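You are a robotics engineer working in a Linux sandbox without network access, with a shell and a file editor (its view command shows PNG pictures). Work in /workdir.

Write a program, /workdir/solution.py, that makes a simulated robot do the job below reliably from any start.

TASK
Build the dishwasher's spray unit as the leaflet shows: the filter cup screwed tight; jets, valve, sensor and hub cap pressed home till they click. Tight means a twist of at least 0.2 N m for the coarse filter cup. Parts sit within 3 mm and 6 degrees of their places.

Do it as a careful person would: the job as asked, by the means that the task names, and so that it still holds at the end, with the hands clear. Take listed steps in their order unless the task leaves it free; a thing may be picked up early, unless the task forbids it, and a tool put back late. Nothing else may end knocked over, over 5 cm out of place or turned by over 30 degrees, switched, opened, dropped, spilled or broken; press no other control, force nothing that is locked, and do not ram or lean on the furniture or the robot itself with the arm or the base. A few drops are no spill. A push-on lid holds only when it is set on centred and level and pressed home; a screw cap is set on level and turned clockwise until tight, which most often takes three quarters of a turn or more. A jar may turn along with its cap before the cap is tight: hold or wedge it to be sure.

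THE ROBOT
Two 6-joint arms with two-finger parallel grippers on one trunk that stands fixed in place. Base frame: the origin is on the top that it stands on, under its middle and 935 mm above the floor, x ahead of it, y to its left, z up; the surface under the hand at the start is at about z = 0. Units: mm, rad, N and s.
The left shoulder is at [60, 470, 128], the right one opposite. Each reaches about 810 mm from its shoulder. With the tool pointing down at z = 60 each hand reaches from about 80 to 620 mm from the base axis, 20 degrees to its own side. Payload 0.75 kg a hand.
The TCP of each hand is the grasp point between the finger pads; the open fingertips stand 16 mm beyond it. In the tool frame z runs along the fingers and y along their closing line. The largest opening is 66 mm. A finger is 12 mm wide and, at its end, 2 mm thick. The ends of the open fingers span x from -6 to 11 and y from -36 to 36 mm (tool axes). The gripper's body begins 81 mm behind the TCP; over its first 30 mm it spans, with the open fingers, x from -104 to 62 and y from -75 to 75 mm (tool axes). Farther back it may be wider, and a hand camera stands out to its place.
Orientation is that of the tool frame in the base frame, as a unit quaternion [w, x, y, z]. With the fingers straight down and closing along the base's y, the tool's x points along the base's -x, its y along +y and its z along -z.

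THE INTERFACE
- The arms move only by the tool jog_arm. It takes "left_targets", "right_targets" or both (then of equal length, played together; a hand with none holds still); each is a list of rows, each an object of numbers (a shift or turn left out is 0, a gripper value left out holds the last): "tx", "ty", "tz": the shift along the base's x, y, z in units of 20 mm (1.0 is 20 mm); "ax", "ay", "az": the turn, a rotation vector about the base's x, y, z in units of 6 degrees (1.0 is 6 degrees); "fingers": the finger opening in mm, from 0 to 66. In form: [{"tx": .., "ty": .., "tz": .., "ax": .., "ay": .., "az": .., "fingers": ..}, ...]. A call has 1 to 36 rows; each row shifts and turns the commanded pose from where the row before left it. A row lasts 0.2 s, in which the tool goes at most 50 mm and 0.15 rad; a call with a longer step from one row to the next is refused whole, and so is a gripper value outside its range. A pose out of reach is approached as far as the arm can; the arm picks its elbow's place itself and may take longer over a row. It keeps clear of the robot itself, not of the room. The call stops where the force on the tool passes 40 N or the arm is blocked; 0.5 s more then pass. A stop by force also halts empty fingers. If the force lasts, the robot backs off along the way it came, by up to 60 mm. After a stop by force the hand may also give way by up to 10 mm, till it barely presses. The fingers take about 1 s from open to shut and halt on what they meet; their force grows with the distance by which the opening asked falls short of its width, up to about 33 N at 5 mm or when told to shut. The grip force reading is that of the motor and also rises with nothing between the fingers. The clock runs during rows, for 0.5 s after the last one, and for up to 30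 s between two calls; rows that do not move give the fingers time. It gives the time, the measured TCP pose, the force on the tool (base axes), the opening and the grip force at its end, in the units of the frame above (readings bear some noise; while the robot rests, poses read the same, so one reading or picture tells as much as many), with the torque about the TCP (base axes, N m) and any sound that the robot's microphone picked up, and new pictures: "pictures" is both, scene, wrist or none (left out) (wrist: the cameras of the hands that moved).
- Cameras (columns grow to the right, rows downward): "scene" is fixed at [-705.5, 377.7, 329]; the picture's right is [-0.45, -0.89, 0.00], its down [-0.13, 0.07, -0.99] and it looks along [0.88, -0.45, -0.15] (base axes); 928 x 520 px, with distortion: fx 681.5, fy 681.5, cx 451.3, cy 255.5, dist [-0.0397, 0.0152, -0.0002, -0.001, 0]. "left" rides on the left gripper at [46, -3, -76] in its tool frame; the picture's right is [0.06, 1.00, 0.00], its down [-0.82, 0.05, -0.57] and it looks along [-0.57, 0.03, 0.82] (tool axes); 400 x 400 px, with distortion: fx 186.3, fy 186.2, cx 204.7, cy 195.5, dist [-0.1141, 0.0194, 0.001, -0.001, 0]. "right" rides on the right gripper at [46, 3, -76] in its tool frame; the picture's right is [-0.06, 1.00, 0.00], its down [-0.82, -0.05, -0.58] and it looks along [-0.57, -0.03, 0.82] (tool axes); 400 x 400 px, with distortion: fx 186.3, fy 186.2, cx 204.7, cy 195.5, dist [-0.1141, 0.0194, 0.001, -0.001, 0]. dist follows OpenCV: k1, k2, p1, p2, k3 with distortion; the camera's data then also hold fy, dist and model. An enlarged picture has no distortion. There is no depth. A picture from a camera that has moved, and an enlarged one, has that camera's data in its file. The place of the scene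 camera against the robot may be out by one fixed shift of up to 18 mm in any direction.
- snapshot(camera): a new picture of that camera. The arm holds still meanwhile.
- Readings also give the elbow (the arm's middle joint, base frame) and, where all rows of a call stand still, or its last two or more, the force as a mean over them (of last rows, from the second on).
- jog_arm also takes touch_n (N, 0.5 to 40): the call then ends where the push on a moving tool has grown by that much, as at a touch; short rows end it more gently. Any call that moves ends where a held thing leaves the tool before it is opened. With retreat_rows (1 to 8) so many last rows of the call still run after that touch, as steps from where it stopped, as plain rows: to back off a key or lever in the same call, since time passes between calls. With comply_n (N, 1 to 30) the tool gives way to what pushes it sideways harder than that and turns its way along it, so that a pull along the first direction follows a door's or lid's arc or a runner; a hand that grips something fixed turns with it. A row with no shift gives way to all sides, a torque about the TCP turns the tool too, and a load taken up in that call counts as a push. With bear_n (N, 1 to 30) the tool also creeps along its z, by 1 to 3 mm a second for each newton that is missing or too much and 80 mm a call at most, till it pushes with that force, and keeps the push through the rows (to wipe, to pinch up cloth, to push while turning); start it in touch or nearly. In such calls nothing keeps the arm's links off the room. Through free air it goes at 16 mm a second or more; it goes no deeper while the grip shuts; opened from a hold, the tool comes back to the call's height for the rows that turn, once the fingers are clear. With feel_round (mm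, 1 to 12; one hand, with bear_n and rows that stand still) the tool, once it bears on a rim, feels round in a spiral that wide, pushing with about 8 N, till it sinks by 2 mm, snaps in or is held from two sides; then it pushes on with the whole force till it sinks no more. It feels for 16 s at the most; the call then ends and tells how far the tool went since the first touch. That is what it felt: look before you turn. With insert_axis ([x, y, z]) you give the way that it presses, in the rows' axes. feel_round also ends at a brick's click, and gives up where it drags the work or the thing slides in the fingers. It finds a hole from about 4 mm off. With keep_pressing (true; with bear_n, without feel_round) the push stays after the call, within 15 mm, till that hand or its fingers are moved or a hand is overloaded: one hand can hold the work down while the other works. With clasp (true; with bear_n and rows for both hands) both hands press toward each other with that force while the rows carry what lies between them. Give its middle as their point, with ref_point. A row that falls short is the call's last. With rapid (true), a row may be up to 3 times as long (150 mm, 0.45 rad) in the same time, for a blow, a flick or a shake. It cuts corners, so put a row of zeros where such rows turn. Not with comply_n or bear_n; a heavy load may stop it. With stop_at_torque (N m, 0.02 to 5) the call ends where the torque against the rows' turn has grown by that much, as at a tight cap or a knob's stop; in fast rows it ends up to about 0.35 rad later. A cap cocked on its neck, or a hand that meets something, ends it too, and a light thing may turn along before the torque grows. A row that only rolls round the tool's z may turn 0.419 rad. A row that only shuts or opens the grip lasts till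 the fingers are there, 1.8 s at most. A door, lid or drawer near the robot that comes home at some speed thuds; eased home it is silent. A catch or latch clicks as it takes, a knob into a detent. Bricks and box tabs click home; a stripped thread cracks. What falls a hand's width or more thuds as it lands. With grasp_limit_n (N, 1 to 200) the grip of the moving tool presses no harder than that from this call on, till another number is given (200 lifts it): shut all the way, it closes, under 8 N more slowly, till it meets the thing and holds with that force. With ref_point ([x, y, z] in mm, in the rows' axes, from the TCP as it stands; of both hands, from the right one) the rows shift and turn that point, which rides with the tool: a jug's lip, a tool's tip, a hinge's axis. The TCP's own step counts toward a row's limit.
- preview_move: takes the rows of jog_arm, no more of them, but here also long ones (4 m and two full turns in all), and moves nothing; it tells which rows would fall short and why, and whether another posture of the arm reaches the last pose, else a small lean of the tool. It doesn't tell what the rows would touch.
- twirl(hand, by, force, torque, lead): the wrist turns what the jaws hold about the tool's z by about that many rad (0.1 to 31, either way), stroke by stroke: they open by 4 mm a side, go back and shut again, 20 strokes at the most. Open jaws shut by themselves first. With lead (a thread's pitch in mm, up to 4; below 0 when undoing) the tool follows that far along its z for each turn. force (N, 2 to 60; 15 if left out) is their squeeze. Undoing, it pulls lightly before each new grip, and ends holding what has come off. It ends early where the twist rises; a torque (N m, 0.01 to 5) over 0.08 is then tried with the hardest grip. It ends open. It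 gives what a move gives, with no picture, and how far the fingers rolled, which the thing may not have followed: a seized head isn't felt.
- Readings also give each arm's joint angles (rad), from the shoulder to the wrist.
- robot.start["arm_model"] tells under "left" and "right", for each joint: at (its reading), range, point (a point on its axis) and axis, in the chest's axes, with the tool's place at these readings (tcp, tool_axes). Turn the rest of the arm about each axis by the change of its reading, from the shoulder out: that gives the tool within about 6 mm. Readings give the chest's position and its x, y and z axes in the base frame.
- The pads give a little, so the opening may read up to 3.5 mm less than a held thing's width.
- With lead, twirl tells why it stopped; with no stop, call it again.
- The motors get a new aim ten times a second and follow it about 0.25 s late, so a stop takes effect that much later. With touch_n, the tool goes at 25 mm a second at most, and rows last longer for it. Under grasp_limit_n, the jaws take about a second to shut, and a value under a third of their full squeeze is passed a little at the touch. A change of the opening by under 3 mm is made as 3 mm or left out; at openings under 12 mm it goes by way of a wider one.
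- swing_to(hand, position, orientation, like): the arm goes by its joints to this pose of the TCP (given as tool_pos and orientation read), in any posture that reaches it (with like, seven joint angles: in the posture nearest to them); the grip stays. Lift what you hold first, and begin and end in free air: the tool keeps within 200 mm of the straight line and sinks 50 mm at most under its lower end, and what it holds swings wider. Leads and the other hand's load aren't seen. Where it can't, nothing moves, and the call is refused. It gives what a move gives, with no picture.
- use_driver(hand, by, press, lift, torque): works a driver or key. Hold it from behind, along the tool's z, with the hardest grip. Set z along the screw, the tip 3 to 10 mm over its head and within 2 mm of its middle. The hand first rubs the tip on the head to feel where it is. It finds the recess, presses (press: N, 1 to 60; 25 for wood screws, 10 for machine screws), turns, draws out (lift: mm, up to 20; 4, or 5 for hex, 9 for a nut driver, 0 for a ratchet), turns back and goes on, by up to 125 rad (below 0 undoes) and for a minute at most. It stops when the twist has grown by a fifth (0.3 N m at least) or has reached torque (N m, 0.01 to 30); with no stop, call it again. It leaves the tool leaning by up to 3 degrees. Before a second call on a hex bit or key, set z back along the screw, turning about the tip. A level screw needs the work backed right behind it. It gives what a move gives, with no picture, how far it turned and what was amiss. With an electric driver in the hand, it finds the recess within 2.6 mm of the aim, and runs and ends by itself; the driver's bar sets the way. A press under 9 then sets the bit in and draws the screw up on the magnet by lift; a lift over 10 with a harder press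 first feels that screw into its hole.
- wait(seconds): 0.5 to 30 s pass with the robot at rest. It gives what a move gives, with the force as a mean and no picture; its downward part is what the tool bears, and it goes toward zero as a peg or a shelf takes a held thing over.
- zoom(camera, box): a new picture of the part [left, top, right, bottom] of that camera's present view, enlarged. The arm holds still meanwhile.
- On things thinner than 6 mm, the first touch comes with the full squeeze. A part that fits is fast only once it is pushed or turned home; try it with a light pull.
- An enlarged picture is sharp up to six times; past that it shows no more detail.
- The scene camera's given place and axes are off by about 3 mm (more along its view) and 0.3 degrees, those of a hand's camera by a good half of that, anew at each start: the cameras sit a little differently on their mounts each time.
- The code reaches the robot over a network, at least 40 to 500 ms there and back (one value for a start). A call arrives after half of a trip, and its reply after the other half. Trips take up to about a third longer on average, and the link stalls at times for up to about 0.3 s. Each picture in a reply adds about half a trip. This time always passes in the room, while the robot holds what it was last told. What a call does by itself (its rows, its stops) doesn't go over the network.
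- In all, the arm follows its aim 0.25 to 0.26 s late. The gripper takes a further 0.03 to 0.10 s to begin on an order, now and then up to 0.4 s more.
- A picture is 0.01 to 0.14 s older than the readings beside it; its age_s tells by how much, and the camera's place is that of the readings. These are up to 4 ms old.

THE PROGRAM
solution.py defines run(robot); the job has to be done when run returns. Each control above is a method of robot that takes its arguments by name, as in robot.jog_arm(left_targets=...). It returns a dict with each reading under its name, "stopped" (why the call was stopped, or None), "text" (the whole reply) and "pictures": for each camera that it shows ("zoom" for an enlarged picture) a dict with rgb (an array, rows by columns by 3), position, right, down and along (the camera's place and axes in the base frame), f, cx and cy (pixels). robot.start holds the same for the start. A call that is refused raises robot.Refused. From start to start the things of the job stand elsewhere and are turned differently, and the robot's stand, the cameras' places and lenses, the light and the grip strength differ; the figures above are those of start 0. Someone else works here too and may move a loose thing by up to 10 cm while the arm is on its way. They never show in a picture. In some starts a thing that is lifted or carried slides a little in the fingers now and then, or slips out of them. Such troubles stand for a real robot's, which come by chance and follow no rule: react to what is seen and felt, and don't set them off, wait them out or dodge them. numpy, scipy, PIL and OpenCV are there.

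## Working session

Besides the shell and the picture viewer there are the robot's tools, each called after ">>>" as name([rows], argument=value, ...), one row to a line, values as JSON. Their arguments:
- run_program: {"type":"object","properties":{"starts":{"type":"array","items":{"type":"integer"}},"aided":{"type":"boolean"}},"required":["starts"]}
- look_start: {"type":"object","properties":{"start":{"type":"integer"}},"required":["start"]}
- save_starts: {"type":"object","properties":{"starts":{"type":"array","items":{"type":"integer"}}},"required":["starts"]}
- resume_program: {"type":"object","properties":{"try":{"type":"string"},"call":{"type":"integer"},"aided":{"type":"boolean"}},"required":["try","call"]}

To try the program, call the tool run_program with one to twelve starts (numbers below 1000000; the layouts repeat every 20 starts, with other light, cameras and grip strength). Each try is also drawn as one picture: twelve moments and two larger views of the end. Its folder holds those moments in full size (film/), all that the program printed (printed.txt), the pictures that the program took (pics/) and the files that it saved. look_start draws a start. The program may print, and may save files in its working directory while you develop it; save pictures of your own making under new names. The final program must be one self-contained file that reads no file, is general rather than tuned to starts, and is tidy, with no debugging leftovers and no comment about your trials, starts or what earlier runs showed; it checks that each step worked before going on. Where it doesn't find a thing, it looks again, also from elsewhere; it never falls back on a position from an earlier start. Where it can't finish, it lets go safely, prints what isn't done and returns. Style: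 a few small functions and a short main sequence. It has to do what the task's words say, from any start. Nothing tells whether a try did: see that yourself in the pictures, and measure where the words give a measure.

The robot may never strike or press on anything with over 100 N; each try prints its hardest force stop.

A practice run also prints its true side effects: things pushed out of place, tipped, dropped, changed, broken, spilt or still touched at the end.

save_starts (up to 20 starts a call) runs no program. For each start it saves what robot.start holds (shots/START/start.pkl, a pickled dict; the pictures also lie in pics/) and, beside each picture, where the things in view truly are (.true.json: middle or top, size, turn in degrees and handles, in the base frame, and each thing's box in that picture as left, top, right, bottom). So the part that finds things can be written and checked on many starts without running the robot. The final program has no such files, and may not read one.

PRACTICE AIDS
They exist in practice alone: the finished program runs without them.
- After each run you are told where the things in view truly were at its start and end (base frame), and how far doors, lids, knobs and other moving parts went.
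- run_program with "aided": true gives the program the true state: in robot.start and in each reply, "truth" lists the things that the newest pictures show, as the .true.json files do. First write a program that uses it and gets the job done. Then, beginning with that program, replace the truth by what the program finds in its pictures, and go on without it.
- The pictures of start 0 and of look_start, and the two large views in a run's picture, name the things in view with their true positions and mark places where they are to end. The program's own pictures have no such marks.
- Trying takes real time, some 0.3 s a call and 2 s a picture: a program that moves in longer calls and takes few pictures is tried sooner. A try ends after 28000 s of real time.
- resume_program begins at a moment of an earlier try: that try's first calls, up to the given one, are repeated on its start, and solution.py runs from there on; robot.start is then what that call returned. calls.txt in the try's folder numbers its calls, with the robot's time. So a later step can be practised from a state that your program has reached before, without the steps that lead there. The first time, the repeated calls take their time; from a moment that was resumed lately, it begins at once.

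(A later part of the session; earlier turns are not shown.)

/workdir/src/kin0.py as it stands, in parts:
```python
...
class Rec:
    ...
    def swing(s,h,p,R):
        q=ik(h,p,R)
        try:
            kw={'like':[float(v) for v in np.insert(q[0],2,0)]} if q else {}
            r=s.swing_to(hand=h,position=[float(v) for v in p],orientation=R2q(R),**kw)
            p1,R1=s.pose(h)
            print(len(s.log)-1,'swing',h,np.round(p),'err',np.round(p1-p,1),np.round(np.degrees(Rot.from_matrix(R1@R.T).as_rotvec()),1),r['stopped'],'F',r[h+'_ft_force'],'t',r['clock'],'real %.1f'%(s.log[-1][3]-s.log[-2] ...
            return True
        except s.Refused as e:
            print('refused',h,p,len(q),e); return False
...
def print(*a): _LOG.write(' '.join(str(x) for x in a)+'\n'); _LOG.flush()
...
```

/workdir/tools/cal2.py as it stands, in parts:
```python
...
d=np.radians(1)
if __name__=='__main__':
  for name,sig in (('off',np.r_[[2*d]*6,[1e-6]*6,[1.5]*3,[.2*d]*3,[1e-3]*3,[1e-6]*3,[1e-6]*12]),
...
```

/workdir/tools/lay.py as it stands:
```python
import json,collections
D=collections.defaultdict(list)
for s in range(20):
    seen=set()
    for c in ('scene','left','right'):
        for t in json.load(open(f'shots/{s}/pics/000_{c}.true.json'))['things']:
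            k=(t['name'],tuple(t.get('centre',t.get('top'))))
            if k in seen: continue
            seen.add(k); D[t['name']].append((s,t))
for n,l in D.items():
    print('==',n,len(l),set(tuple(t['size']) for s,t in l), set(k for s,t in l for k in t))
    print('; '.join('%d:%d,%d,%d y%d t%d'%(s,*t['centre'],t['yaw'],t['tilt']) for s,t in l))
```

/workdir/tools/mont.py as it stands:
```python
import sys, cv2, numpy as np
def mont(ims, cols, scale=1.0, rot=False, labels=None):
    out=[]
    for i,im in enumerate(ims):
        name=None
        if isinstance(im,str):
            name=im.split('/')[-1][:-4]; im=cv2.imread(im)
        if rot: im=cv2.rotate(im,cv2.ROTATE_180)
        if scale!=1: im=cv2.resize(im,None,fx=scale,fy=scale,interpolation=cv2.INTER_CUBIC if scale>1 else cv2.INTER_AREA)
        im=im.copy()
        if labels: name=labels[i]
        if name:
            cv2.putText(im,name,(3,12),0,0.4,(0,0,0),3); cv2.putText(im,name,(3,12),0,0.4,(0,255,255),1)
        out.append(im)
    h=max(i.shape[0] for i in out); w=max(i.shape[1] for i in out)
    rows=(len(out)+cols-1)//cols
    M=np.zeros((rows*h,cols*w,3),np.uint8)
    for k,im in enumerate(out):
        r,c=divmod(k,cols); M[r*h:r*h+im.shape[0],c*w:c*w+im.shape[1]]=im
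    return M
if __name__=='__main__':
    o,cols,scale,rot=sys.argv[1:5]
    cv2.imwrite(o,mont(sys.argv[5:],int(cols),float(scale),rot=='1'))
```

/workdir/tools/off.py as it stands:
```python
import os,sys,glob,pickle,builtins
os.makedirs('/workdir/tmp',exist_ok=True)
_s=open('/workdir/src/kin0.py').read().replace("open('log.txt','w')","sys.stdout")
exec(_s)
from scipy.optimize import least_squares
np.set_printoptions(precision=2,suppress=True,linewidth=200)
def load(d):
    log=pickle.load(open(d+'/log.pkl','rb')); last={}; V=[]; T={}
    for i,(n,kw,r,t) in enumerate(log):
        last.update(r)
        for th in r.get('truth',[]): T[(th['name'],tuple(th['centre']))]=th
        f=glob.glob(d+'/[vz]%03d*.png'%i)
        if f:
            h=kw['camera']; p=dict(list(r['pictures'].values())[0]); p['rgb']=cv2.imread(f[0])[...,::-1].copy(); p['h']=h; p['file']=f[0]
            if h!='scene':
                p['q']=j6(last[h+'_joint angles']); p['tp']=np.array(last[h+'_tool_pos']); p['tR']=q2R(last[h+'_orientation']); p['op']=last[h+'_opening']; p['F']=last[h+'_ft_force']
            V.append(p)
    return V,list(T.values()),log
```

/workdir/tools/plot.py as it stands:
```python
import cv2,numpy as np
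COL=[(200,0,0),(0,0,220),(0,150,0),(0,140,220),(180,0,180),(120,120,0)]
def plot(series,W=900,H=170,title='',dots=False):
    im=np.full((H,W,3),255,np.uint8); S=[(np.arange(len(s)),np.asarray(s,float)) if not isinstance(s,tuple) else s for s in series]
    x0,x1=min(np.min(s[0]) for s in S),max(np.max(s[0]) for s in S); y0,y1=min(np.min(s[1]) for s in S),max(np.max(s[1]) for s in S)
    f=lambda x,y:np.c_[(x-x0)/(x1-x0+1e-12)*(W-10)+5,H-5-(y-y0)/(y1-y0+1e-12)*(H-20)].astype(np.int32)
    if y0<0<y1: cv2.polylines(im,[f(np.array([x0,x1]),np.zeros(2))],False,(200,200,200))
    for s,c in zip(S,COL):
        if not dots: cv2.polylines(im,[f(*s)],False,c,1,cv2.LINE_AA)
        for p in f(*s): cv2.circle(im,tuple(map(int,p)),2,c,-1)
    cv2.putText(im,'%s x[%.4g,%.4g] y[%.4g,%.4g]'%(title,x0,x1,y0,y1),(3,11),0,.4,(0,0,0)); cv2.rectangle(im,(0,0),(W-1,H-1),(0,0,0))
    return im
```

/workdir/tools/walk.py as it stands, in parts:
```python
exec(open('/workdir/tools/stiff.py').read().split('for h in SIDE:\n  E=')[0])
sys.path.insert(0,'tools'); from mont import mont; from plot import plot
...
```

View /workdir/tmp/a.png

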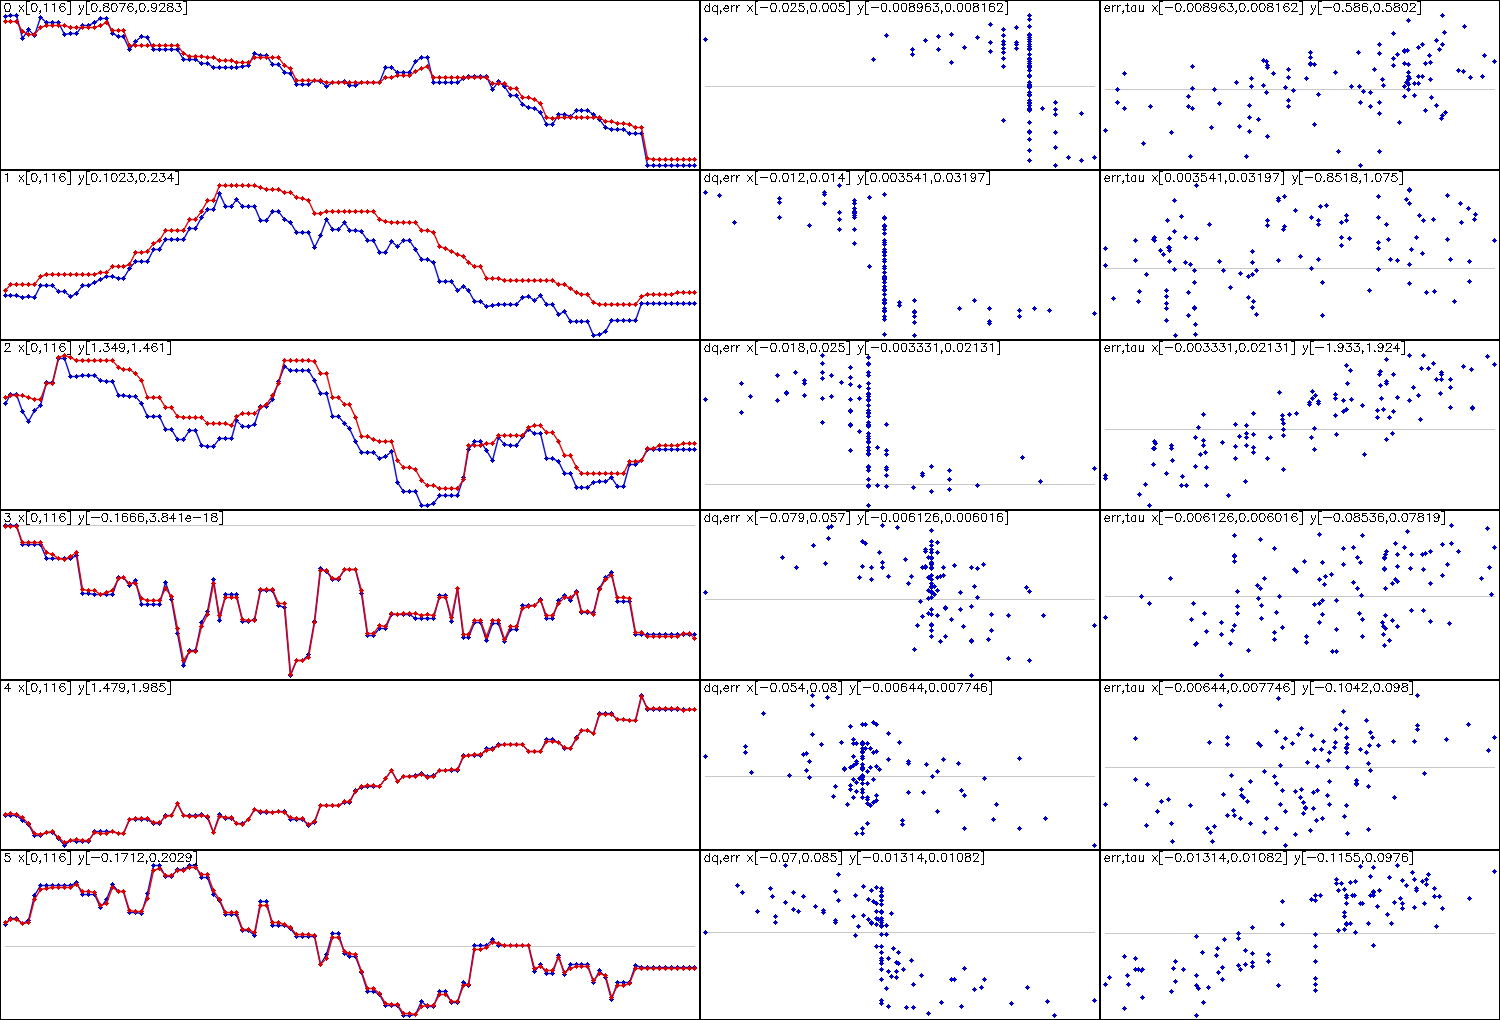

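```bash
cd /workdir
cat > src/a_geom.py <<'E'
"""Builds the dishwasher's spray unit in the leaflet's order, guided by the two hand cameras."""
from dataclasses import dataclass, field, replace

import cv2
import numpy as np
from numpy.linalg import inv, norm
from scipy.optimize import least_squares
from scipy.spatial.transform import Rotation

X, Y, Z = np.eye(3)
DEG = np.pi / 180


class Trouble(Exception):
    """A step did not work."""


# ---------------------------------------------------------------- poses (4 x 4 matrices, mm)

def pose(at=(0, 0, 0), turn=(0, 0, 0)):
    out = np.eye(4)
    out[:3, :3], out[:3, 3] = cv2.Rodrigues(np.array(turn, float))[0], at
    return out


def put(frame, points):
    return np.asarray(points) @ frame[:3, :3].T + frame[:3, 3]


def moved(frame, step):
    """The frame shifted by step[:3] and turned about its origin by step[3:], in the outer axes."""
    out = pose(turn=step[3:]) @ frame if len(step) > 3 else frame.copy()
    out[:3, 3] = frame[:3, 3] + step[:3]
    return out


def gap(start, end):
    """The step that takes one frame to the other."""
    return np.r_[end[:3, 3] - start[:3, 3], Rotation.from_matrix(end[:3, :3] @ start[:3, :3].T).as_rotvec()]


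def unit(v):
    return v / (norm(v, axis=-1, keepdims=True) + 1e-12)


def bearing(v):
    return np.arctan2(v[1], v[0])


def circle(x, y, z, r, n=36):
    a = np.arange(n) * 2 * np.pi / n
    return np.c_[x + r * np.cos(a), y + r * np.sin(a), np.full(n, z)]


def grid(*axes):
    return np.stack(np.meshgrid(*axes, indexing='ij'), -1).reshape(-1, len(axes)).astype(float)


# ---------------------------------------------------------------- the arms' geometry

SIDES = {'left': -1, 'right': 1}
UPPER_ARM, ELBOW_CRANK, FOREARM, HAND_LENGTH = 305.9, 0.1966, 300.0, 199.8
LOWEST = np.array([-3.05, -1.81, 0.2, -3.05, -1.83, -3.05])
HIGHEST = np.array([3.05, 1.22, 3.1, 3.05, 2.19, 3.05])


def shoulder(side):
    return np.array([60.0, -470 * side, 128])


def chain(side, q):
    """The tool's pose, and each joint's place and axis."""
    axes = (side * Z, Y, Y, side * Z, Y, side * Z)
    links = (shoulder(side), 0 * Z, UPPER_ARM * (np.sin(ELBOW_CRANK) * X + np.cos(ELBOW_CRANK) * Z),
             FOREARM * Z, 0 * Z, 0 * Z)
    frame, joints = np.eye(4), []
    for link, axis, angle in zip(links, axes, q):
        frame = frame @ pose(link, axis * angle)
        joints.append((frame[:3, 3], frame[:3, :3] @ axis))
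    return frame @ pose(HAND_LENGTH * Z), *np.swapaxes(joints, 0, 1)


def joints_for(side, tool):
    """The joint angles for a tool pose, or None where the arm is too short."""
    wrist = tool[:3, 3] - HAND_LENGTH * tool[:3, 2] - shoulder(side)
    cosine = (wrist @ wrist - UPPER_ARM ** 2 - FOREARM ** 2) / (2 * UPPER_ARM * FOREARM)
    if cosine > 1:
        return None
    bend = np.arccos(cosine)
    lean = np.arctan2(norm(wrist[:2]), wrist[2]) - np.arctan2(FOREARM * np.sin(bend), UPPER_ARM + FOREARM * cosine)
    rest = pose(turn=-(lean + bend) * Y) @ pose(turn=-bearing(wrist) * Z) @ tool
    return np.array([side * bearing(wrist), lean - ELBOW_CRANK, bend + ELBOW_CRANK, side * bearing(rest[:, 2]),
                     np.arccos(np.clip(rest[2, 2], -1, 1)), side * np.arctan2(rest[2, 1], -rest[2, 0])])


def weight_torques(side, q):
    """What the arm's own weight asks of each joint (N m)."""
    tool, places, axes = chain(side, q)
    lumps = ((2, 8.7, places[2]), (3, 4.0, places[3]), (6, 7.4, put(tool, (-12, 0, -120))))
    return sum((np.arange(6) < n) * np.cross(axes, at - places)[:, 2] * -weight / 1000 for n, weight, at in lumps)
E
cat > src/c_vision.py <<'E'


# ---------------------------------------------------------------- measuring in a picture

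class View:
    """A picture with the camera's pose, and the pixels that the fingers leave free."""

    def __init__(self, picture, camera, blinds=()):
        self.rgb = cv2.GaussianBlur(picture['rgb'].astype(np.float32), (0, 0), 0.7)
        self.camera, self.eye = camera, camera[:3, 3]
        self.f, self.centre = picture['f'], np.array([picture['cx'], picture['cy']])
        self.lens = picture.get('dist', (0, 0, 0, 0))[:4]
        self.free = np.zeros(self.rgb.shape[:2], np.uint8)
        self.free[3:-3, 3:-3] = 1
        for blind in blinds:
            cv2.fillConvexPoly(self.free, cv2.convexHull(self.pixels(blind).round().astype(np.int32)), 0)

    def bent(self, flat):
        k1, k2, p1, p2 = self.lens
        r2 = np.minimum((flat ** 2).sum(-1, keepdims=True), 4)
        return flat * (1 + k1 * r2 + k2 * r2 ** 2 + 2 * (flat @ (p2, p1))[..., None]) + r2 * (p2, p1)

    def pixels(self, points):
        local = (points - self.eye) @ self.camera[:3, :3]
        return self.f * self.bent(local[..., :2] / np.maximum(local[..., 2:], 1)) + self.centre

    def ground(self, pixel, height):
        """The point at this height that the pixel shows."""
        flat = seen = (np.asarray(pixel) - self.centre) / self.f
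        for _ in range(8):
            flat = flat + seen - self.bent(flat)
        ray = self.camera[:3, :3] @ np.r_[flat, 1]
        return self.eye + ray * (height - self.eye[2]) / min(ray[2], -1e-3)

    def sample(self, pixels, image=None):
        image = self.rgb if image is None else image
        values = cv2.remap(image, np.float32(pixels).reshape(len(pixels), -1, 2), None, cv2.INTER_LINEAR)
        return values.reshape(pixels.shape[:-1] + image.shape[2:])

    def shows(self, points):
        return self.sample(self.pixels(points), self.free) > 0

    def scale(self, point):
        """Pixels to the millimetre at that point."""
        return self.f / max((point - self.eye) @ self.camera[:3, 2], 20)


def unhidden(view, points, things):
    """Which of the points the camera sees past the fingers and the things."""
    along = points[:, None] + unit(view.eye - points)[:, None] * np.geomspace(1.2, 130, 40)[:, None]
    return view.shows(points) & (clearance(along, things).min(1) > -0.25)


def edges(view, thing, others=()):
    """Points on the thing's visible edges (in its frame), their outward picture normals and their tints."""
    shape, found = thing.shape, []
    loops = [(solid.corners(), solid.tint, True) for solid in shape.solids if solid.tint is not None]
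    if (view.eye - thing.at) @ thing.axis > shape.height:
        loops += [(points, tint, False) for points, tint in shape.rims]
    for points, tint, is_outline in loops:
        pixels = view.pixels(put(thing.pose, points))
        order = cv2.convexHull(np.float32(pixels), returnPoints=False)[:, 0]
        order = np.r_[order, order[0]]
        way = np.r_[0, np.cumsum(norm(np.diff(pixels[order], axis=0), axis=1))]
        stops = np.linspace(0, way[-1], int(np.clip(way[-1] / 4, 16, 80)), endpoint=False)
        here, ahead, behind = (np.transpose([np.interp((stops + d) % way[-1], way, c) for c in points[order].T])
                               for d in (0, 1, -1))
        tangent = unit(view.pixels(put(thing.pose, ahead)) - view.pixels(put(thing.pose, behind)))
        found.append(np.c_[here, tangent[:, 1], -tangent[:, 0], np.tile(tint, (len(here), 1))])
    found = np.vstack(found)
    found = found[unhidden(view, put(thing.pose, found[:, :3]), [thing, *others])]
    return found[:, :3], found[:, 3:5], found[:, 5:]


def contrast(view, pixels, normals, tints, width=0.8):
    """How strongly the picture changes across the edges: toward their tint, or in any way if they have none."""
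    step = view.sample(pixels - width * normals[:, None]) - view.sample(pixels + width * normals[:, None])
    plain = np.sqrt((step ** 2).mean(-1))
    strength = np.where(tints.any(1)[:, None], np.maximum((step * tints[:, None]).sum(-1), 0), plain)
    return strength * view.sample(pixels, view.free)


def best_shift(view, pixels, normals, tints, reach):
    """The shift in the picture, within reach, that lays the edges on the most contrast."""
    stride = max(1.0, reach / 12)
    shifts = grid(*[np.arange(-np.ceil(reach / stride), np.ceil(reach / stride) + 1) * stride] * 2)
    strength = contrast(view, pixels[:, None] + shifts, normals, tints, stride)
    return shifts[np.argmax((strength / (strength + 25)).mean(0) * (1 - 0.15 * (shifts ** 2).sum(1) / reach ** 2))]


def nearest_edges(view, pixels, normals, tints, reach):
    """For each point: how far along its normal the likeliest picture edge lies, and how much that counts."""
    offsets = np.arange(-2 * reach - 1, 2 * reach + 1.01, 0.5)
    strength = contrast(view, pixels[:, None] + normals[:, None] * offsets[:, None], normals, tints)
    before, middle, after = strength[:, :-2], strength[:, 1:-1], strength[:, 2:]
    peaks = middle * (middle >= before) * (middle > after) * (before * after > 0)
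    pick = np.arange(len(pixels)), np.argmax(peaks * np.exp(-0.5 * (offsets[1:-1] / reach) ** 2), 1)
    fine = 0.25 * (before - after)[pick] / np.minimum((before - 2 * middle + after)[pick], -1e-6)
    return offsets[1:-1][pick[1]] + np.clip(fine, -0.5, 0.5), peaks[pick] ** 2 / (peaks[pick] ** 2 + 36)


@dataclass
class Fit:
    pose: np.ndarray
    score: float = 0.0                # the share of the visible edges that the picture bears out
    count: int = 0                    # how many edge points were visible
    certainty: np.ndarray = None      # information matrix of a step from the pose


def fit(view, thing, doubt, search=0.0, others=()):
    """Fits the thing's edges to the picture. doubt: the spread of its pose (6, or 6 x n); search: mm to look around."""
    doubt = np.diag(doubt) if np.ndim(doubt) == 1 else doubt
    start, state, shift = thing.pose, np.zeros(doubt.shape[1]), np.zeros(2)
    scale = view.scale(thing.middle)
    for reach in np.geomspace(np.clip(1.5 * scale, 2.5, 8), np.clip(0.3 * scale, 0.9, 2), 6):
        points, normals, tints = edges(view, thing, others)
        if len(points) < 10:
            return Fit(start)
        points = put(thing.pose, points)
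        pixels = view.pixels(points)
        if search:
            shift = best_shift(view, pixels, normals, tints, search * scale)
        offsets, weights = nearest_edges(view, pixels + shift, normals, tints, reach)
        slopes = np.transpose([((view.pixels(points + 0.1 * axis) - pixels) * normals).sum(1) / 0.1 for axis in (X, Y, Z)])
        slopes = np.c_[slopes, np.cross(points - thing.at, slopes)]
        levers, wanted, misses = slopes @ doubt, offsets + normals @ shift, offsets
        for _ in range(4):
            trust = weights / (1 + (misses / reach) ** 2) ** 2 / reach ** 2
            step = np.linalg.solve(levers.T * trust @ levers + np.eye(len(state)), levers.T * trust @ wanted - state)
            misses = wanted - levers @ step
        state, shift, search = state + step, np.zeros(2), 0
        thing = replace(thing, pose=moved(start, doubt @ state))
    return Fit(thing.pose, np.mean(weights * (abs(misses) < reach)), len(points), slopes.T * trust @ slopes)
E
cat > src/b_shape.py <<'E'


# ---------------------------------------------------------------- shapes

ANY, LIGHT, DARK = (0, 0, 0), (0.33, 0.33, 0.33), (-0.33, -0.33, -0.33)
RED, GREEN, BLUE = (1, -0.6, -0.4), (-0.6, 1, -0.4), (-0.8, -0.2, 1)
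ORANGE, YELLOW = (1, -0.3, -0.7), (0.5, 0.5, -1)


@dataclass
class Solid:
    """An upright drum (size: its radius) or block (size: its half sides). Its outline is seen by its tint."""
    low: float
    high: float
    size: object
    tint: tuple = None
    x: float = 0
    y: float = 0
    bevel: float = 0
    bore: float = 0

    def corners(self):
        levels = ((self.low, self.bevel), (self.low + self.bevel, 0), (self.high - self.bevel, 0), (self.high, self.bevel))
        if np.ndim(self.size):
            return np.vstack([grid((-1, 1), (-1, 1), [z]) * (*np.subtract(self.size, less), 1) + (self.x, self.y, 0)
                              for z, less in levels])
        return np.vstack([circle(self.x, self.y, z, self.size - less) for z, less in levels])

    def distance(self, points):
        x, y, z = points[..., 0] - self.x, points[..., 1] - self.y, points[..., 2]
        if np.ndim(self.size):
            across = np.maximum(abs(x) - self.size[0], abs(y) - self.size[1])
        else:
            across = np.sqrt(x * x + y * y) - self.size
            if self.bore:
                across = np.maximum(across, self.bore - self.size - across)
        along = np.maximum(self.low - z, z - self.high)
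        return np.where((across > 0) & (along > 0), np.sqrt(across ** 2 + along ** 2), np.maximum(across, along))


@dataclass(eq=False)
class Shape:
    """A kind of part. Its frame lies in its foot, with z toward its top."""
    name: str
    solids: list
    rims: list = ()          # (points, tint) of the edges that show on its upper faces

    @property
    def height(self):
        return max(solid.high for solid in self.solids)


@dataclass(eq=False)
class Thing:
    shape: Shape
    pose: np.ndarray

    @property
    def at(self):
        return self.pose[:3, 3]

    @property
    def axis(self):
        return self.pose[:3, 2]

    @property
    def middle(self):
        return self.at + self.axis * self.shape.height / 2


def clearance(points, things):
    """Each point's distance from the nearest of the things."""
    nearest = np.full(points.shape[:-1], 1e3)
    for thing in things:
        local = (points - thing.at) @ thing.pose[:3, :3]
        for solid in thing.shape.solids:
            nearest = np.minimum(nearest, solid.distance(local))
    return nearest
E
cat > tools/geo.py <<'E'
import sys,pickle
sys.path.insert(0,'/workdir/tools'); from mont import mont
for f in ('a_geom','b_shape','c_vision'): exec(open('/workdir/src/%s.py'%f).read())
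np.set_printoptions(precision=2,suppress=True,linewidth=200)
def fingers(op):
    out=[]
    for s in (-1,1):
        out.append(np.array([(x,s*(op/2+y),z) for z,xs,ys in ((17.5,(-4,8.5),(-1.5,4.5)),(-32,(-22,21),(3,25)),(-44,(-27,27),(5,29)),(-55,(-27,28),(5,29)),(-74,(-19,19),(5,29))) for x in xs for y in ys]))
    return out+[grid([-19,0],np.linspace(-75,75,9),[-72,-90])]
def mkview(p):
    C=np.eye(4); C[:3,:3]=Rotation.from_matrix(np.c_[p['right'],p['down'],p['along']]).as_matrix(); C[:3,3]=p['position']
    s=SIDES[p['h']]; M=np.eye(4); M[:3,:3]=Rotation.from_matrix(np.c_[[-.06*s,1,0],[-.82,-.05*s,-.575],[-.572,-.033*s,.82]]).as_matrix(); M[:3,3]=(46,3*s,-76)
    return View(p,C,[put(C@inv(M),f) for f in fingers(p['op'])])
def draw(view,things,k=2,others=(),crop=True):
    im=cv2.resize(view.rgb[...,::-1].clip(0,255).astype(np.uint8),None,fx=k,fy=k,interpolation=cv2.INTER_CUBIC); U=[]
    for t in things:
        P,N,_=edges(view,t,others)
        if not len(P): continue
        uv=(view.pixels(put(t.pose,P))+.5)*k-.5; U.append(uv)
        for u in uv: cv2.circle(im,tuple((u*16).round().astype(int).tolist()),12,(255,0,255),-1,cv2.LINE_AA,4)
    if crop and U:
        U=np.vstack(U); c=(U.min(0)+U.max(0))/2; h=int((U.max(0)-U.min(0)).max()+30)
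        im=cv2.resize(cv2.getRectSubPix(im,(h,h),tuple(c)),(400,400),interpolation=cv2.INTER_AREA)
    return im
def bundle(make,par,free,items,its=6,doubt=(3,3,3,.02,.02,.02)):
    "items: list of [view,pose]; fits shape parameters with per-view pose freedom"
    par=dict(par); D=np.diag(doubt)
    for it in range(its):
        A=[];B=[]; out=[]
        for v,T in items:
            sh=make(par); F=fit(v,Thing(sh,T),doubt,4); out.append(F)
            if F.score<.45: continue
            th=Thing(sh,F.pose); P,N,ti=edges(v,th); W=put(F.pose,P); uv=v.pixels(W); reach=max(1.2,v.scale(th.middle)*(.8 if it<3 else .4))
            off,w=nearest_edges(v,uv,N,ti,reach); w=np.sqrt(w/(1+(off/reach)**2)**2)
            S=np.transpose([((v.pixels(W+.1*a)-uv)*N).sum(1)/.1 for a in (X,Y,Z)]); S=np.c_[S,np.cross(W-th.at,S)]@D
            def loops(sh): return [v.pixels(put(F.pose,p)) for p in [s.corners() for s in sh.solids if s.tint is not None]+[p for p,t in sh.rims]]
            L0=loops(sh); sup=lambda L:np.array([(N@l.T).max(1) for l in L]); s0=sup(L0)
            hull=[cv2.convexHull(np.float32(l)) for l in L0]
            own=np.array([[abs(cv2.pointPolygonTest(h,tuple(map(float,u)),True)) for u in uv] for h in hull]).argmin(0); J=[]
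            for k in free:
                q=dict(par); q[k]+=.05; J.append(((sup(loops(make(q)))-s0)/.05)[own,np.arange(len(uv))])
            J=np.transpose(J)*w[:,None]; S=np.vstack([S*w[:,None],np.eye(6)]); J=np.vstack([J,np.zeros((6,len(free)))]); r=np.r_[off*w,-gap(T,F.pose)/doubt]
            Pj=lambda M:M-S@np.linalg.lstsq(S,M,rcond=None)[0]
            A.append(Pj(J)); B.append(Pj(r))
        A=np.vstack(A+[np.eye(len(free))*.5]); B=np.concatenate(B+[np.zeros(len(free))]); d=np.linalg.lstsq(A,B,rcond=None)[0]
        for k,x in zip(free,d): par[k]+=x*1.3
    print({k:round(float(par[k]),2) for k in free},'last step %.2f'%abs(d).max(),'scores',np.percentile([F.score for F in out],[0,25,50,100]))
    return par,out
E
cat > tools/geo1.py <<'E'
exec(open('/workdir/tools/geo.py').read())
O=pickle.load(open('tmp/cal3.pkl','rb'))
def make(p):
    return Shape('sump',[Solid(38,43.9,(110,75),None,25),Solid(44,p['sz'],p['sr'],ANY),Solid(p['sz'],135,p['pr'],ANY,bevel=1),
      Solid(44,p['cz'],p['cr'],GREEN,p['gx'],p['gy'],bore=p['cb']),Solid(44,p['cz'],p['cr'],RED,p['rx'],p['ry'],bore=p['cb'])],
      [(grid((p['x0'],p['x0']+220),(-p['hy'],p['hy']),[44]),LIGHT),(circle(p['wx'],0,44,p['wr']),DARK),(circle(0,0,p['dz'],p['dr']),DARK)])
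par=dict(sz=80,sr=16,pr=10,cz=50,cr=14.5,cb=11,gx=-65,gy=46,rx=-65,ry=-37,x0=-85,hy=75,wx=82,wr=26.5,dz=135,dr=7)
TS={0:(299,-115,-90),3:(294,-103,127),5:(289,-125,-17)}
P={k:pose((x,y,0),Z*a*DEG)@pose((-25,3.5,0)) for k,(x,y,a) in TS.items()}
items=[[mkview(p),P[st]] for st in TS for p in O[st][24::2]]+[[mkview(p),P[0]] for p in O['z'] if any(k in p['file'] for k in ('spindle','well','v058'))]*3
import time; t=time.time()
par,out=bundle(make,par,[k for k in par if k!='cb'],items); print(time.time()-t)
cv2.imwrite('tmp/a.png',mont([draw(items[i][0],[Thing(make(par),out[i].pose)],crop=False) for i in (-1,-3,-4,15)],2))
E
python3 tools/geo1.py
```

```text
{'sz': 80.72, 'sr': 15.97, 'pr': 10.02, 'cz': 51.73, 'cr': 13.27, 'gx': -64.14, 'gy': 46.15, 'rx': -64.32, 'ry': -36.01, 'x0': -85.04, 'hy': 75.09, 'wx': 81.93, 'wr': 26.62, 'dz': 134.91, 'dr': 6.72} last step 0.03 scores [0.82 0.88 0.9  0.98]
12.325343608856201
```

View /workdir/tmp/a.png

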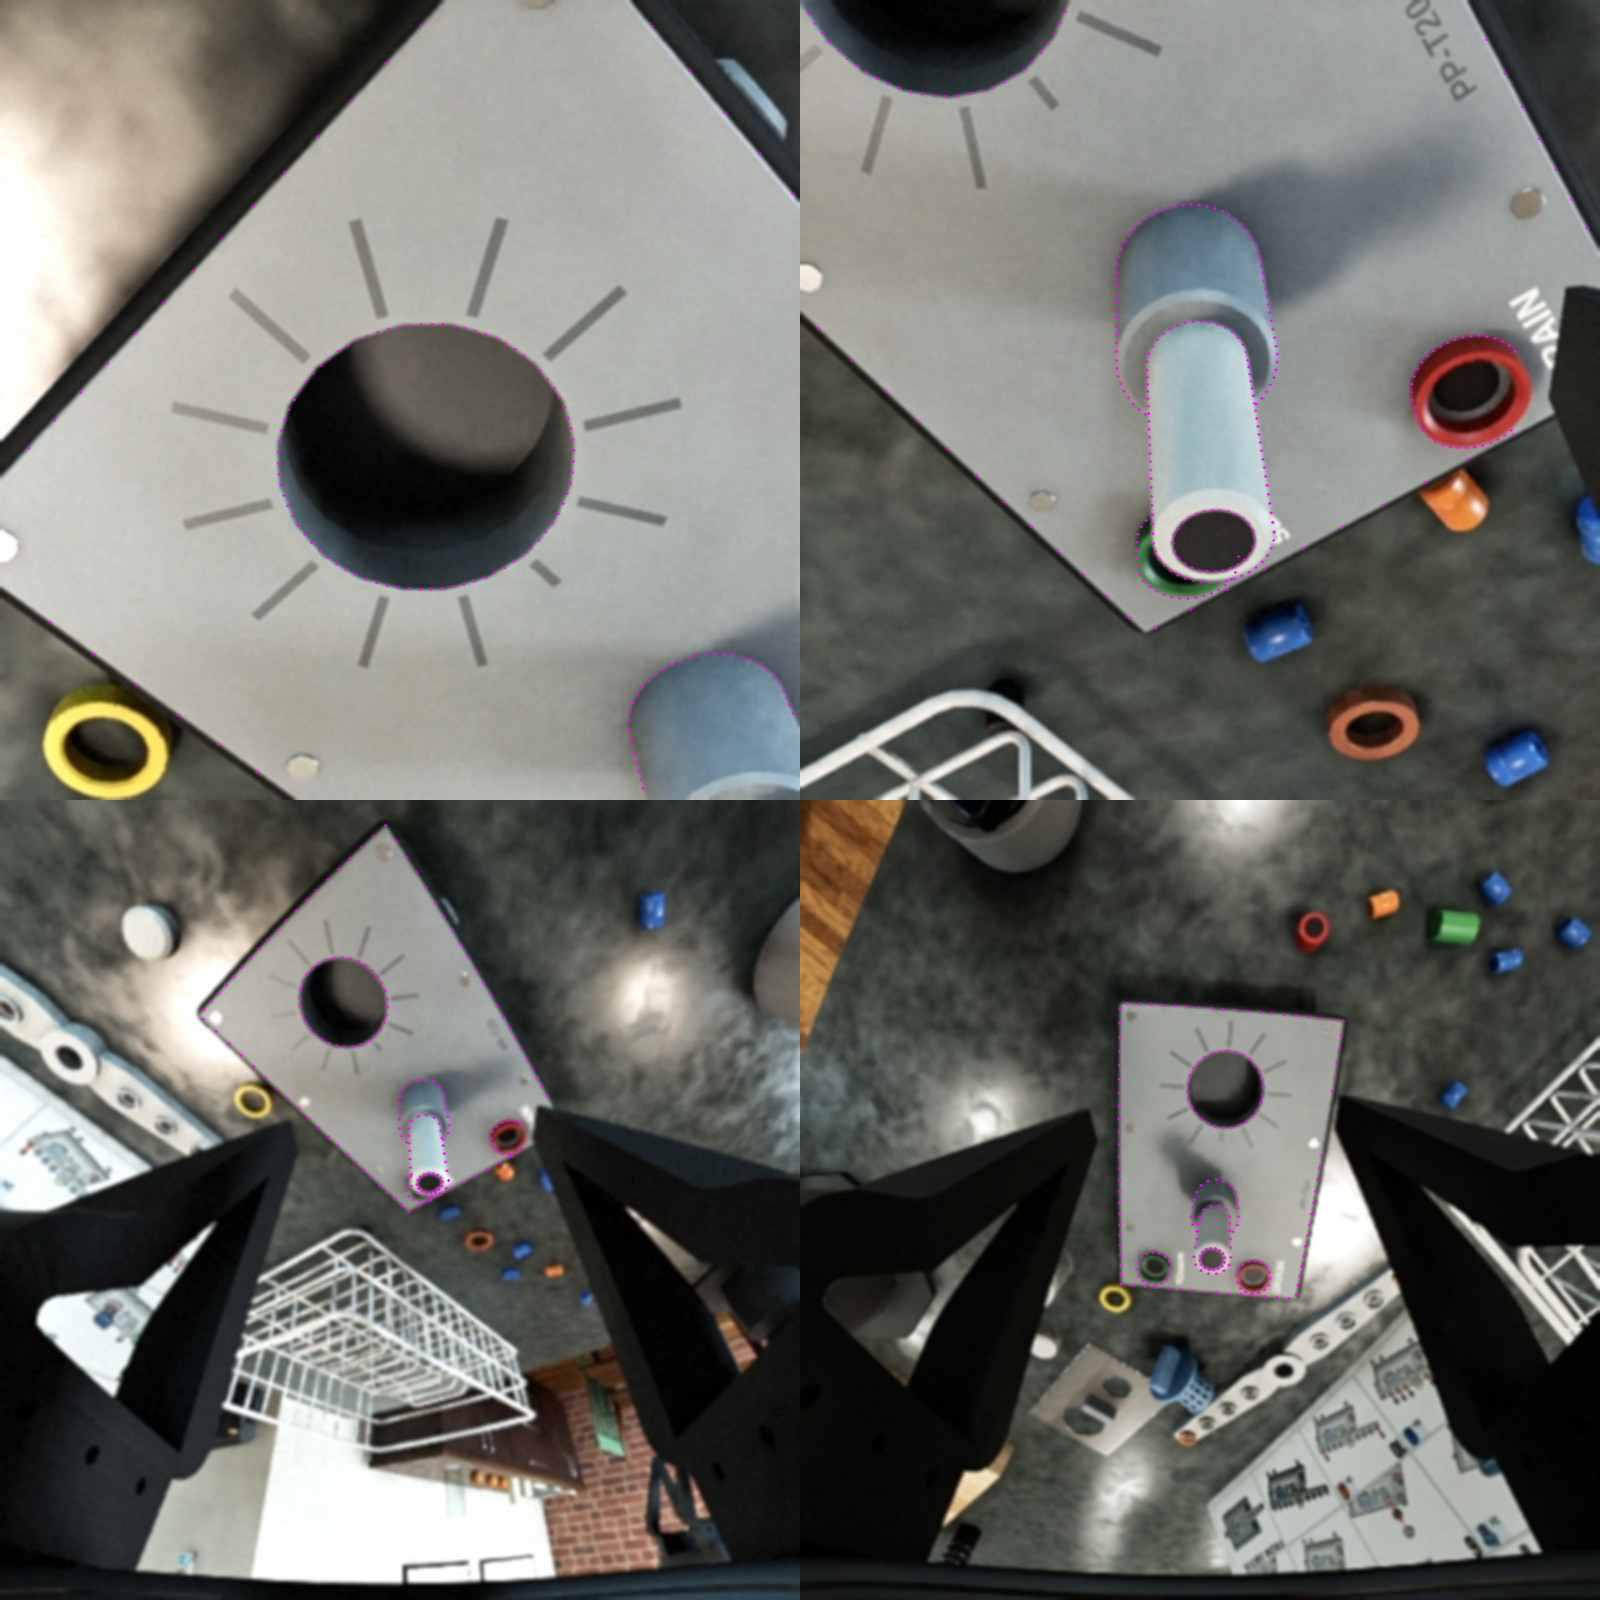

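```bash
cd /workdir; cat > tools/geo2.py <<'E'
exec(open('/workdir/tools/geo1.py').read().split('items=')[0])
import os
par.update(sz=81,cz=51.8,cr=13.4,gx=-64,rx=-64,ry=-36,wr=26.6,dr=6.8)
sh=make(par)
if not os.path.exists('tmp/geo2.pkl'):
    D={}
    for st in TS:
        L=[]
        for p in O[st][:48]:
            v=mkview(p); F=fit(v,Thing(sh,P[st]),(10,10,10,.05,.05,.05),8)
            T=np.eye(4); T[:3,:3]=p['tR']; T[:3,3]=p['tp']
            L.append(dict(h=p['h'],q=p['q'],read=T,cam=v.camera,F=vars(F)))
        D[st]=L
    pickle.dump(D,open('tmp/geo2.pkl','wb'))
D=pickle.load(open('tmp/geo2.pkl','rb'))
def mount(s):
    M=np.eye(4); M[:3,:3]=Rotation.from_matrix(np.c_[[-.06*s,.998,0],[-.817,-.049*s,-.575],[-.574,-.034*s,.818]]).as_matrix(); M[:3,3]=(46,2.9*s,-76); return M
for L in D.values():
    for i,o in enumerate(L):
        s=SIDES[o['h']]; o['g']=weight_torques(s,o['q']); o['d']=np.tanh((o['q']-L[i-1]['q'])/.02)*(i%24>0); o['M']=mount(s); o['q2']=joints_for(s,o['read'])
        o['W']=np.linalg.cholesky(inv(inv(o['F']['certainty']+1e-6*np.eye(6))+np.diag([.3]*3+[.001]*3)**2)).T
print(np.std([o['q']-o['q2'] for L in D.values() for o in L],0)*1000)
def res(x,L,raw=False):
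    out=[]
    for o in L:
        a=x[3:].reshape(2,-1)[int(o['h']=='right')]; dq=a[:6]+a[6:12]*o['g']+a[18:24]*o['d']+a[24:30]*np.tanh(o['g']/.03)
        cam=pose(a[30:33],a[33:36])@chain(SIDES[o['h']],o['q2']+dq)[0]@pose(a[12:15],a[15:18])@o['M']
        e=gap(pose((x[0],x[1],0),Z*x[2]),cam@inv(o['cam'])@o['F']['pose']); out.append(e if raw else o['W']@e)
    return np.array(out)
z6=[0]*6; base=[2*DEG]*6; G=list(DEG*np.array([0,.3,.5,3,3,0])); Mo=[2]*3+[.3*DEG]*3
for name,sig in (('off',base+z6+Mo+z6*3),('off+g',base+G+Mo+z6*3),('+dir+play',base+G+Mo+[.3*DEG]*6+[0,0,0,DEG,DEG,DEG]+z6),('+base',base+G+Mo+[.3*DEG]*6+[0,0,0,DEG,DEG,DEG]+[3]*3+[.5*DEG]*2+[0])):
    print(name); sig=np.r_[50,50,1,sig,sig]; on=sig>0
    for st,L in D.items():
        L=[o for o in L if o['F']['score']>.7 and o['F']['count']>90]; x0=np.zeros(len(sig)); x0[:3]=*P[st][:2,3],bearing(P[st][:,0])
        def full(z): x=x0.copy(); x[on]+=z*sig[on]; return x
        z=least_squares(lambda z:np.r_[res(full(z),L).ravel(),z],np.zeros(on.sum()),max_nfev=6,method='lm' if 0 else 'trf',x_scale=100).x; x=full(z); r=res(x,L,True)
        print(st,len(L),'chi %.2f'%res(x,L).std(),r.std(0)*[1,1,1,57,57,57],(x-x0)[:2])
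        if name!='off':
          for a in x[3:].reshape(2,-1): print('   ',*([a[:6]/DEG,a[7:11]/DEG,a[12:15],a[18:24]/DEG,a[27:30]/DEG] if name!='+base' else [a[30:33],a[33:35]/DEG]))
E
python3 tools/geo2.py
```

```text
[0.7  1.1  1.71 1.31 1.62 1.27]
off
0 43 chi 1.02 [0.55 0.45 0.58 0.21 0.25 0.15] [-5.97  0.06]
3 38 chi 0.85 [0.48 0.42 0.38 0.26 0.25 0.1 ] [-0.63  1.51]
5 45 chi 0.89 [0.42 0.51 0.52 0.26 0.21 0.14] [-5.03 -0.98]
off+g
0 43 chi 0.95 [0.51 0.45 0.52 0.17 0.25 0.14] [-4.72 -0.51]
    [ 1.1   1.   -0.2  -2.62  0.79  3.03] [-0.03  0.02 -1.11 -0.57] [-0.97 -1.05 -0.75] [0. 0. 0. 0. 0. 0.] [0. 0. 0.]
    [-0.21 -0.23 -0.74  0.19  1.02  2.32] [-0.    0.34 -0.23 -0.56] [ 1.05 -0.9  -0.1 ] [0. 0. 0. 0. 0. 0.] [0. 0. 0.]
3 38 chi 0.82 [0.5  0.41 0.39 0.26 0.26 0.1 ] [-0.61  1.33]
    [-0.04  0.4  -0.56 -0.08  0.75  2.08] [-0.01  0.11 -0.46 -0.75] [-0.81  2.05  0.45] [0. 0. 0. 0. 0. 0.] [0. 0. 0.]
    [-0.8  -0.37 -0.3   2.31  0.49 -2.88] [ 0.    0.1   0.21 -0.01] [-2.08 -1.32  0.64] [0. 0. 0. 0. 0. 0.] [0. 0. 0.]
5 45 chi 0.81 [0.41 0.49 0.46 0.26 0.2  0.14] [-4.2  -1.26]
    [ 0.02  0.33  0.34  0.35  0.48 -0.45] [-0.01 -0.06 -0.98 -0.54] [-0.57  1.24 -1.65] [0. 0. 0. 0. 0. 0.] [0. 0. 0.]
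    [ 0.84  0.21  0.35 -2.48  1.5   0.09] [-0.04 -0.2   0.3   0.52] [-0.89 -0.67  1.19] [0. 0. 0. 0. 0. 0.] [0. 0. 0.]
+dir+play
0 43 chi 0.86 [0.38 0.47 0.49 0.16 0.24 0.14] [-4.49  0.12]
    [ 1.04  0.88 -0.16 -2.6   0.82  2.97] [-0.03  0.02 -0.74 -0.68] [-1.03 -0.97 -0.47] [-0.01  0.01  0.01  0.02  0.01  0.06] [-0.01  0.03  0.14]
    [-0.19 -0.02 -0.79  0.2   1.12  2.34] [-0.01  0.27 -0.41 -0.48] [ 1.06 -0.95  0.02] [-0.02  0.04  0.07  0.04  0.02  0.07] [ 0.1   0.02 -0.53]
3 38 chi 0.73 [0.41 0.38 0.41 0.28 0.24 0.09] [-0.46  1.82]
    [-0.07  0.32 -0.21 -0.1   0.76  2.05] [ 0.    0.03 -0.19 -0.45] [-0.7   2.04  0.26] [ 0.02 -0.01  0.01  0.05  0.05  0.09] [-0.02  0.    0.42]
    [-0.78 -0.24 -0.22  2.34  0.48 -2.87] [-0.    0.04  0.04 -0.69] [-2.   -1.39  0.38] [-0.01 -0.01  0.03  0.04 -0.01  0.03] [0.05 0.07 0.31]
5 45 chi 0.73 [0.33 0.49 0.44 0.26 0.18 0.14] [-4.24 -1.07]
    [ 0.02  0.26  0.28  0.34  0.51 -0.48] [-0.01 -0.04 -0.6  -0.55] [-0.63  1.31 -1.37] [ 0.   -0.    0.02  0.02  0.03  0.04] [-0.04  0.02 -0.15]
    [ 0.85  0.22  0.15 -2.48  1.54  0.09] [-0.04 -0.17  0.48  0.59] [-0.94 -0.77  1.3 ] [-0.03  0.    0.02  0.05  0.02  0.08] [ 0.05  0.   -0.1 ]
+base
0 43 chi 0.65 [0.31 0.44 0.35 0.13 0.18 0.12] [-4.57  0.57]
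    [-0.1  -1.04 -3.18] [ 0.37 -0.46]
    [0.11 1.04 0.68] [-0.05 -0.03]
3 38 chi 0.58 [0.35 0.35 0.27 0.26 0.23 0.09] [-0.41  1.66]
    [-0.07  0.33 -0.95] [ 0.21 -0.32]
    [ 0.07 -0.34  0.79] [0.19 0.31]
5 45 chi 0.57 [0.28 0.47 0.35 0.25 0.14 0.12] [-3.38 -1.23]
    [ 0.16  0.11 -2.02] [ 0.48 -0.1 ]
    [-0.15 -0.11  0.33] [-0.05  0.51]
```

```bash
cd /workdir; cat > tools/geo3.py <<'E'
exec(open('/workdir/tools/geo.py').read())
O=pickle.load(open('tmp/cal3.pkl','rb')); ZV={p['file'].split('/')[-1][:4]:mkview(p) for p in O['z']}
def ortho(v,T,z,W,H,s):
    u,w=np.meshgrid((np.arange(W)-W/2)/s,-(np.arange(H)-H/2)/s); Pp=put(T,np.dstack([u,w,0*u+z])); im=v.sample(v.pixels(Pp)); im[~v.shows(Pp)]=np.nan; return im
def sweep(vs,T,z,W,H,s):
    im=np.nan_to_num(np.nanmedian([ortho(v,T,z,W,H,s) for v in vs],0)).astype(np.uint8)[...,::-1].copy()
    for gx in range(-180,181,10):
        for gy in range(-80,81,10): cv2.circle(im,(int(W/2+gx*s),int(H/2-gy*s)),2 if gx%50==0 else 1,(255,0,255),-1)
    return im
if __name__=='__main__':
    vs=[ZV[k] for k in ('v082','v087','v092','v097','v107')]
    A=pose((502,-278,0),-89*DEG*Z); S=pose((395,-461,0),-94*DEG*Z)
    cv2.imwrite('tmp/a.png',np.vstack([sweep(vs,A,z,1440,220,4) for z in (10,16)]+[np.hstack([sweep([ZV['z083']],S,z,720,520,4) for z in (1,21)])]))
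E
python3 tools/geo3.py 2>/dev/null
```

```text
(no output)
```

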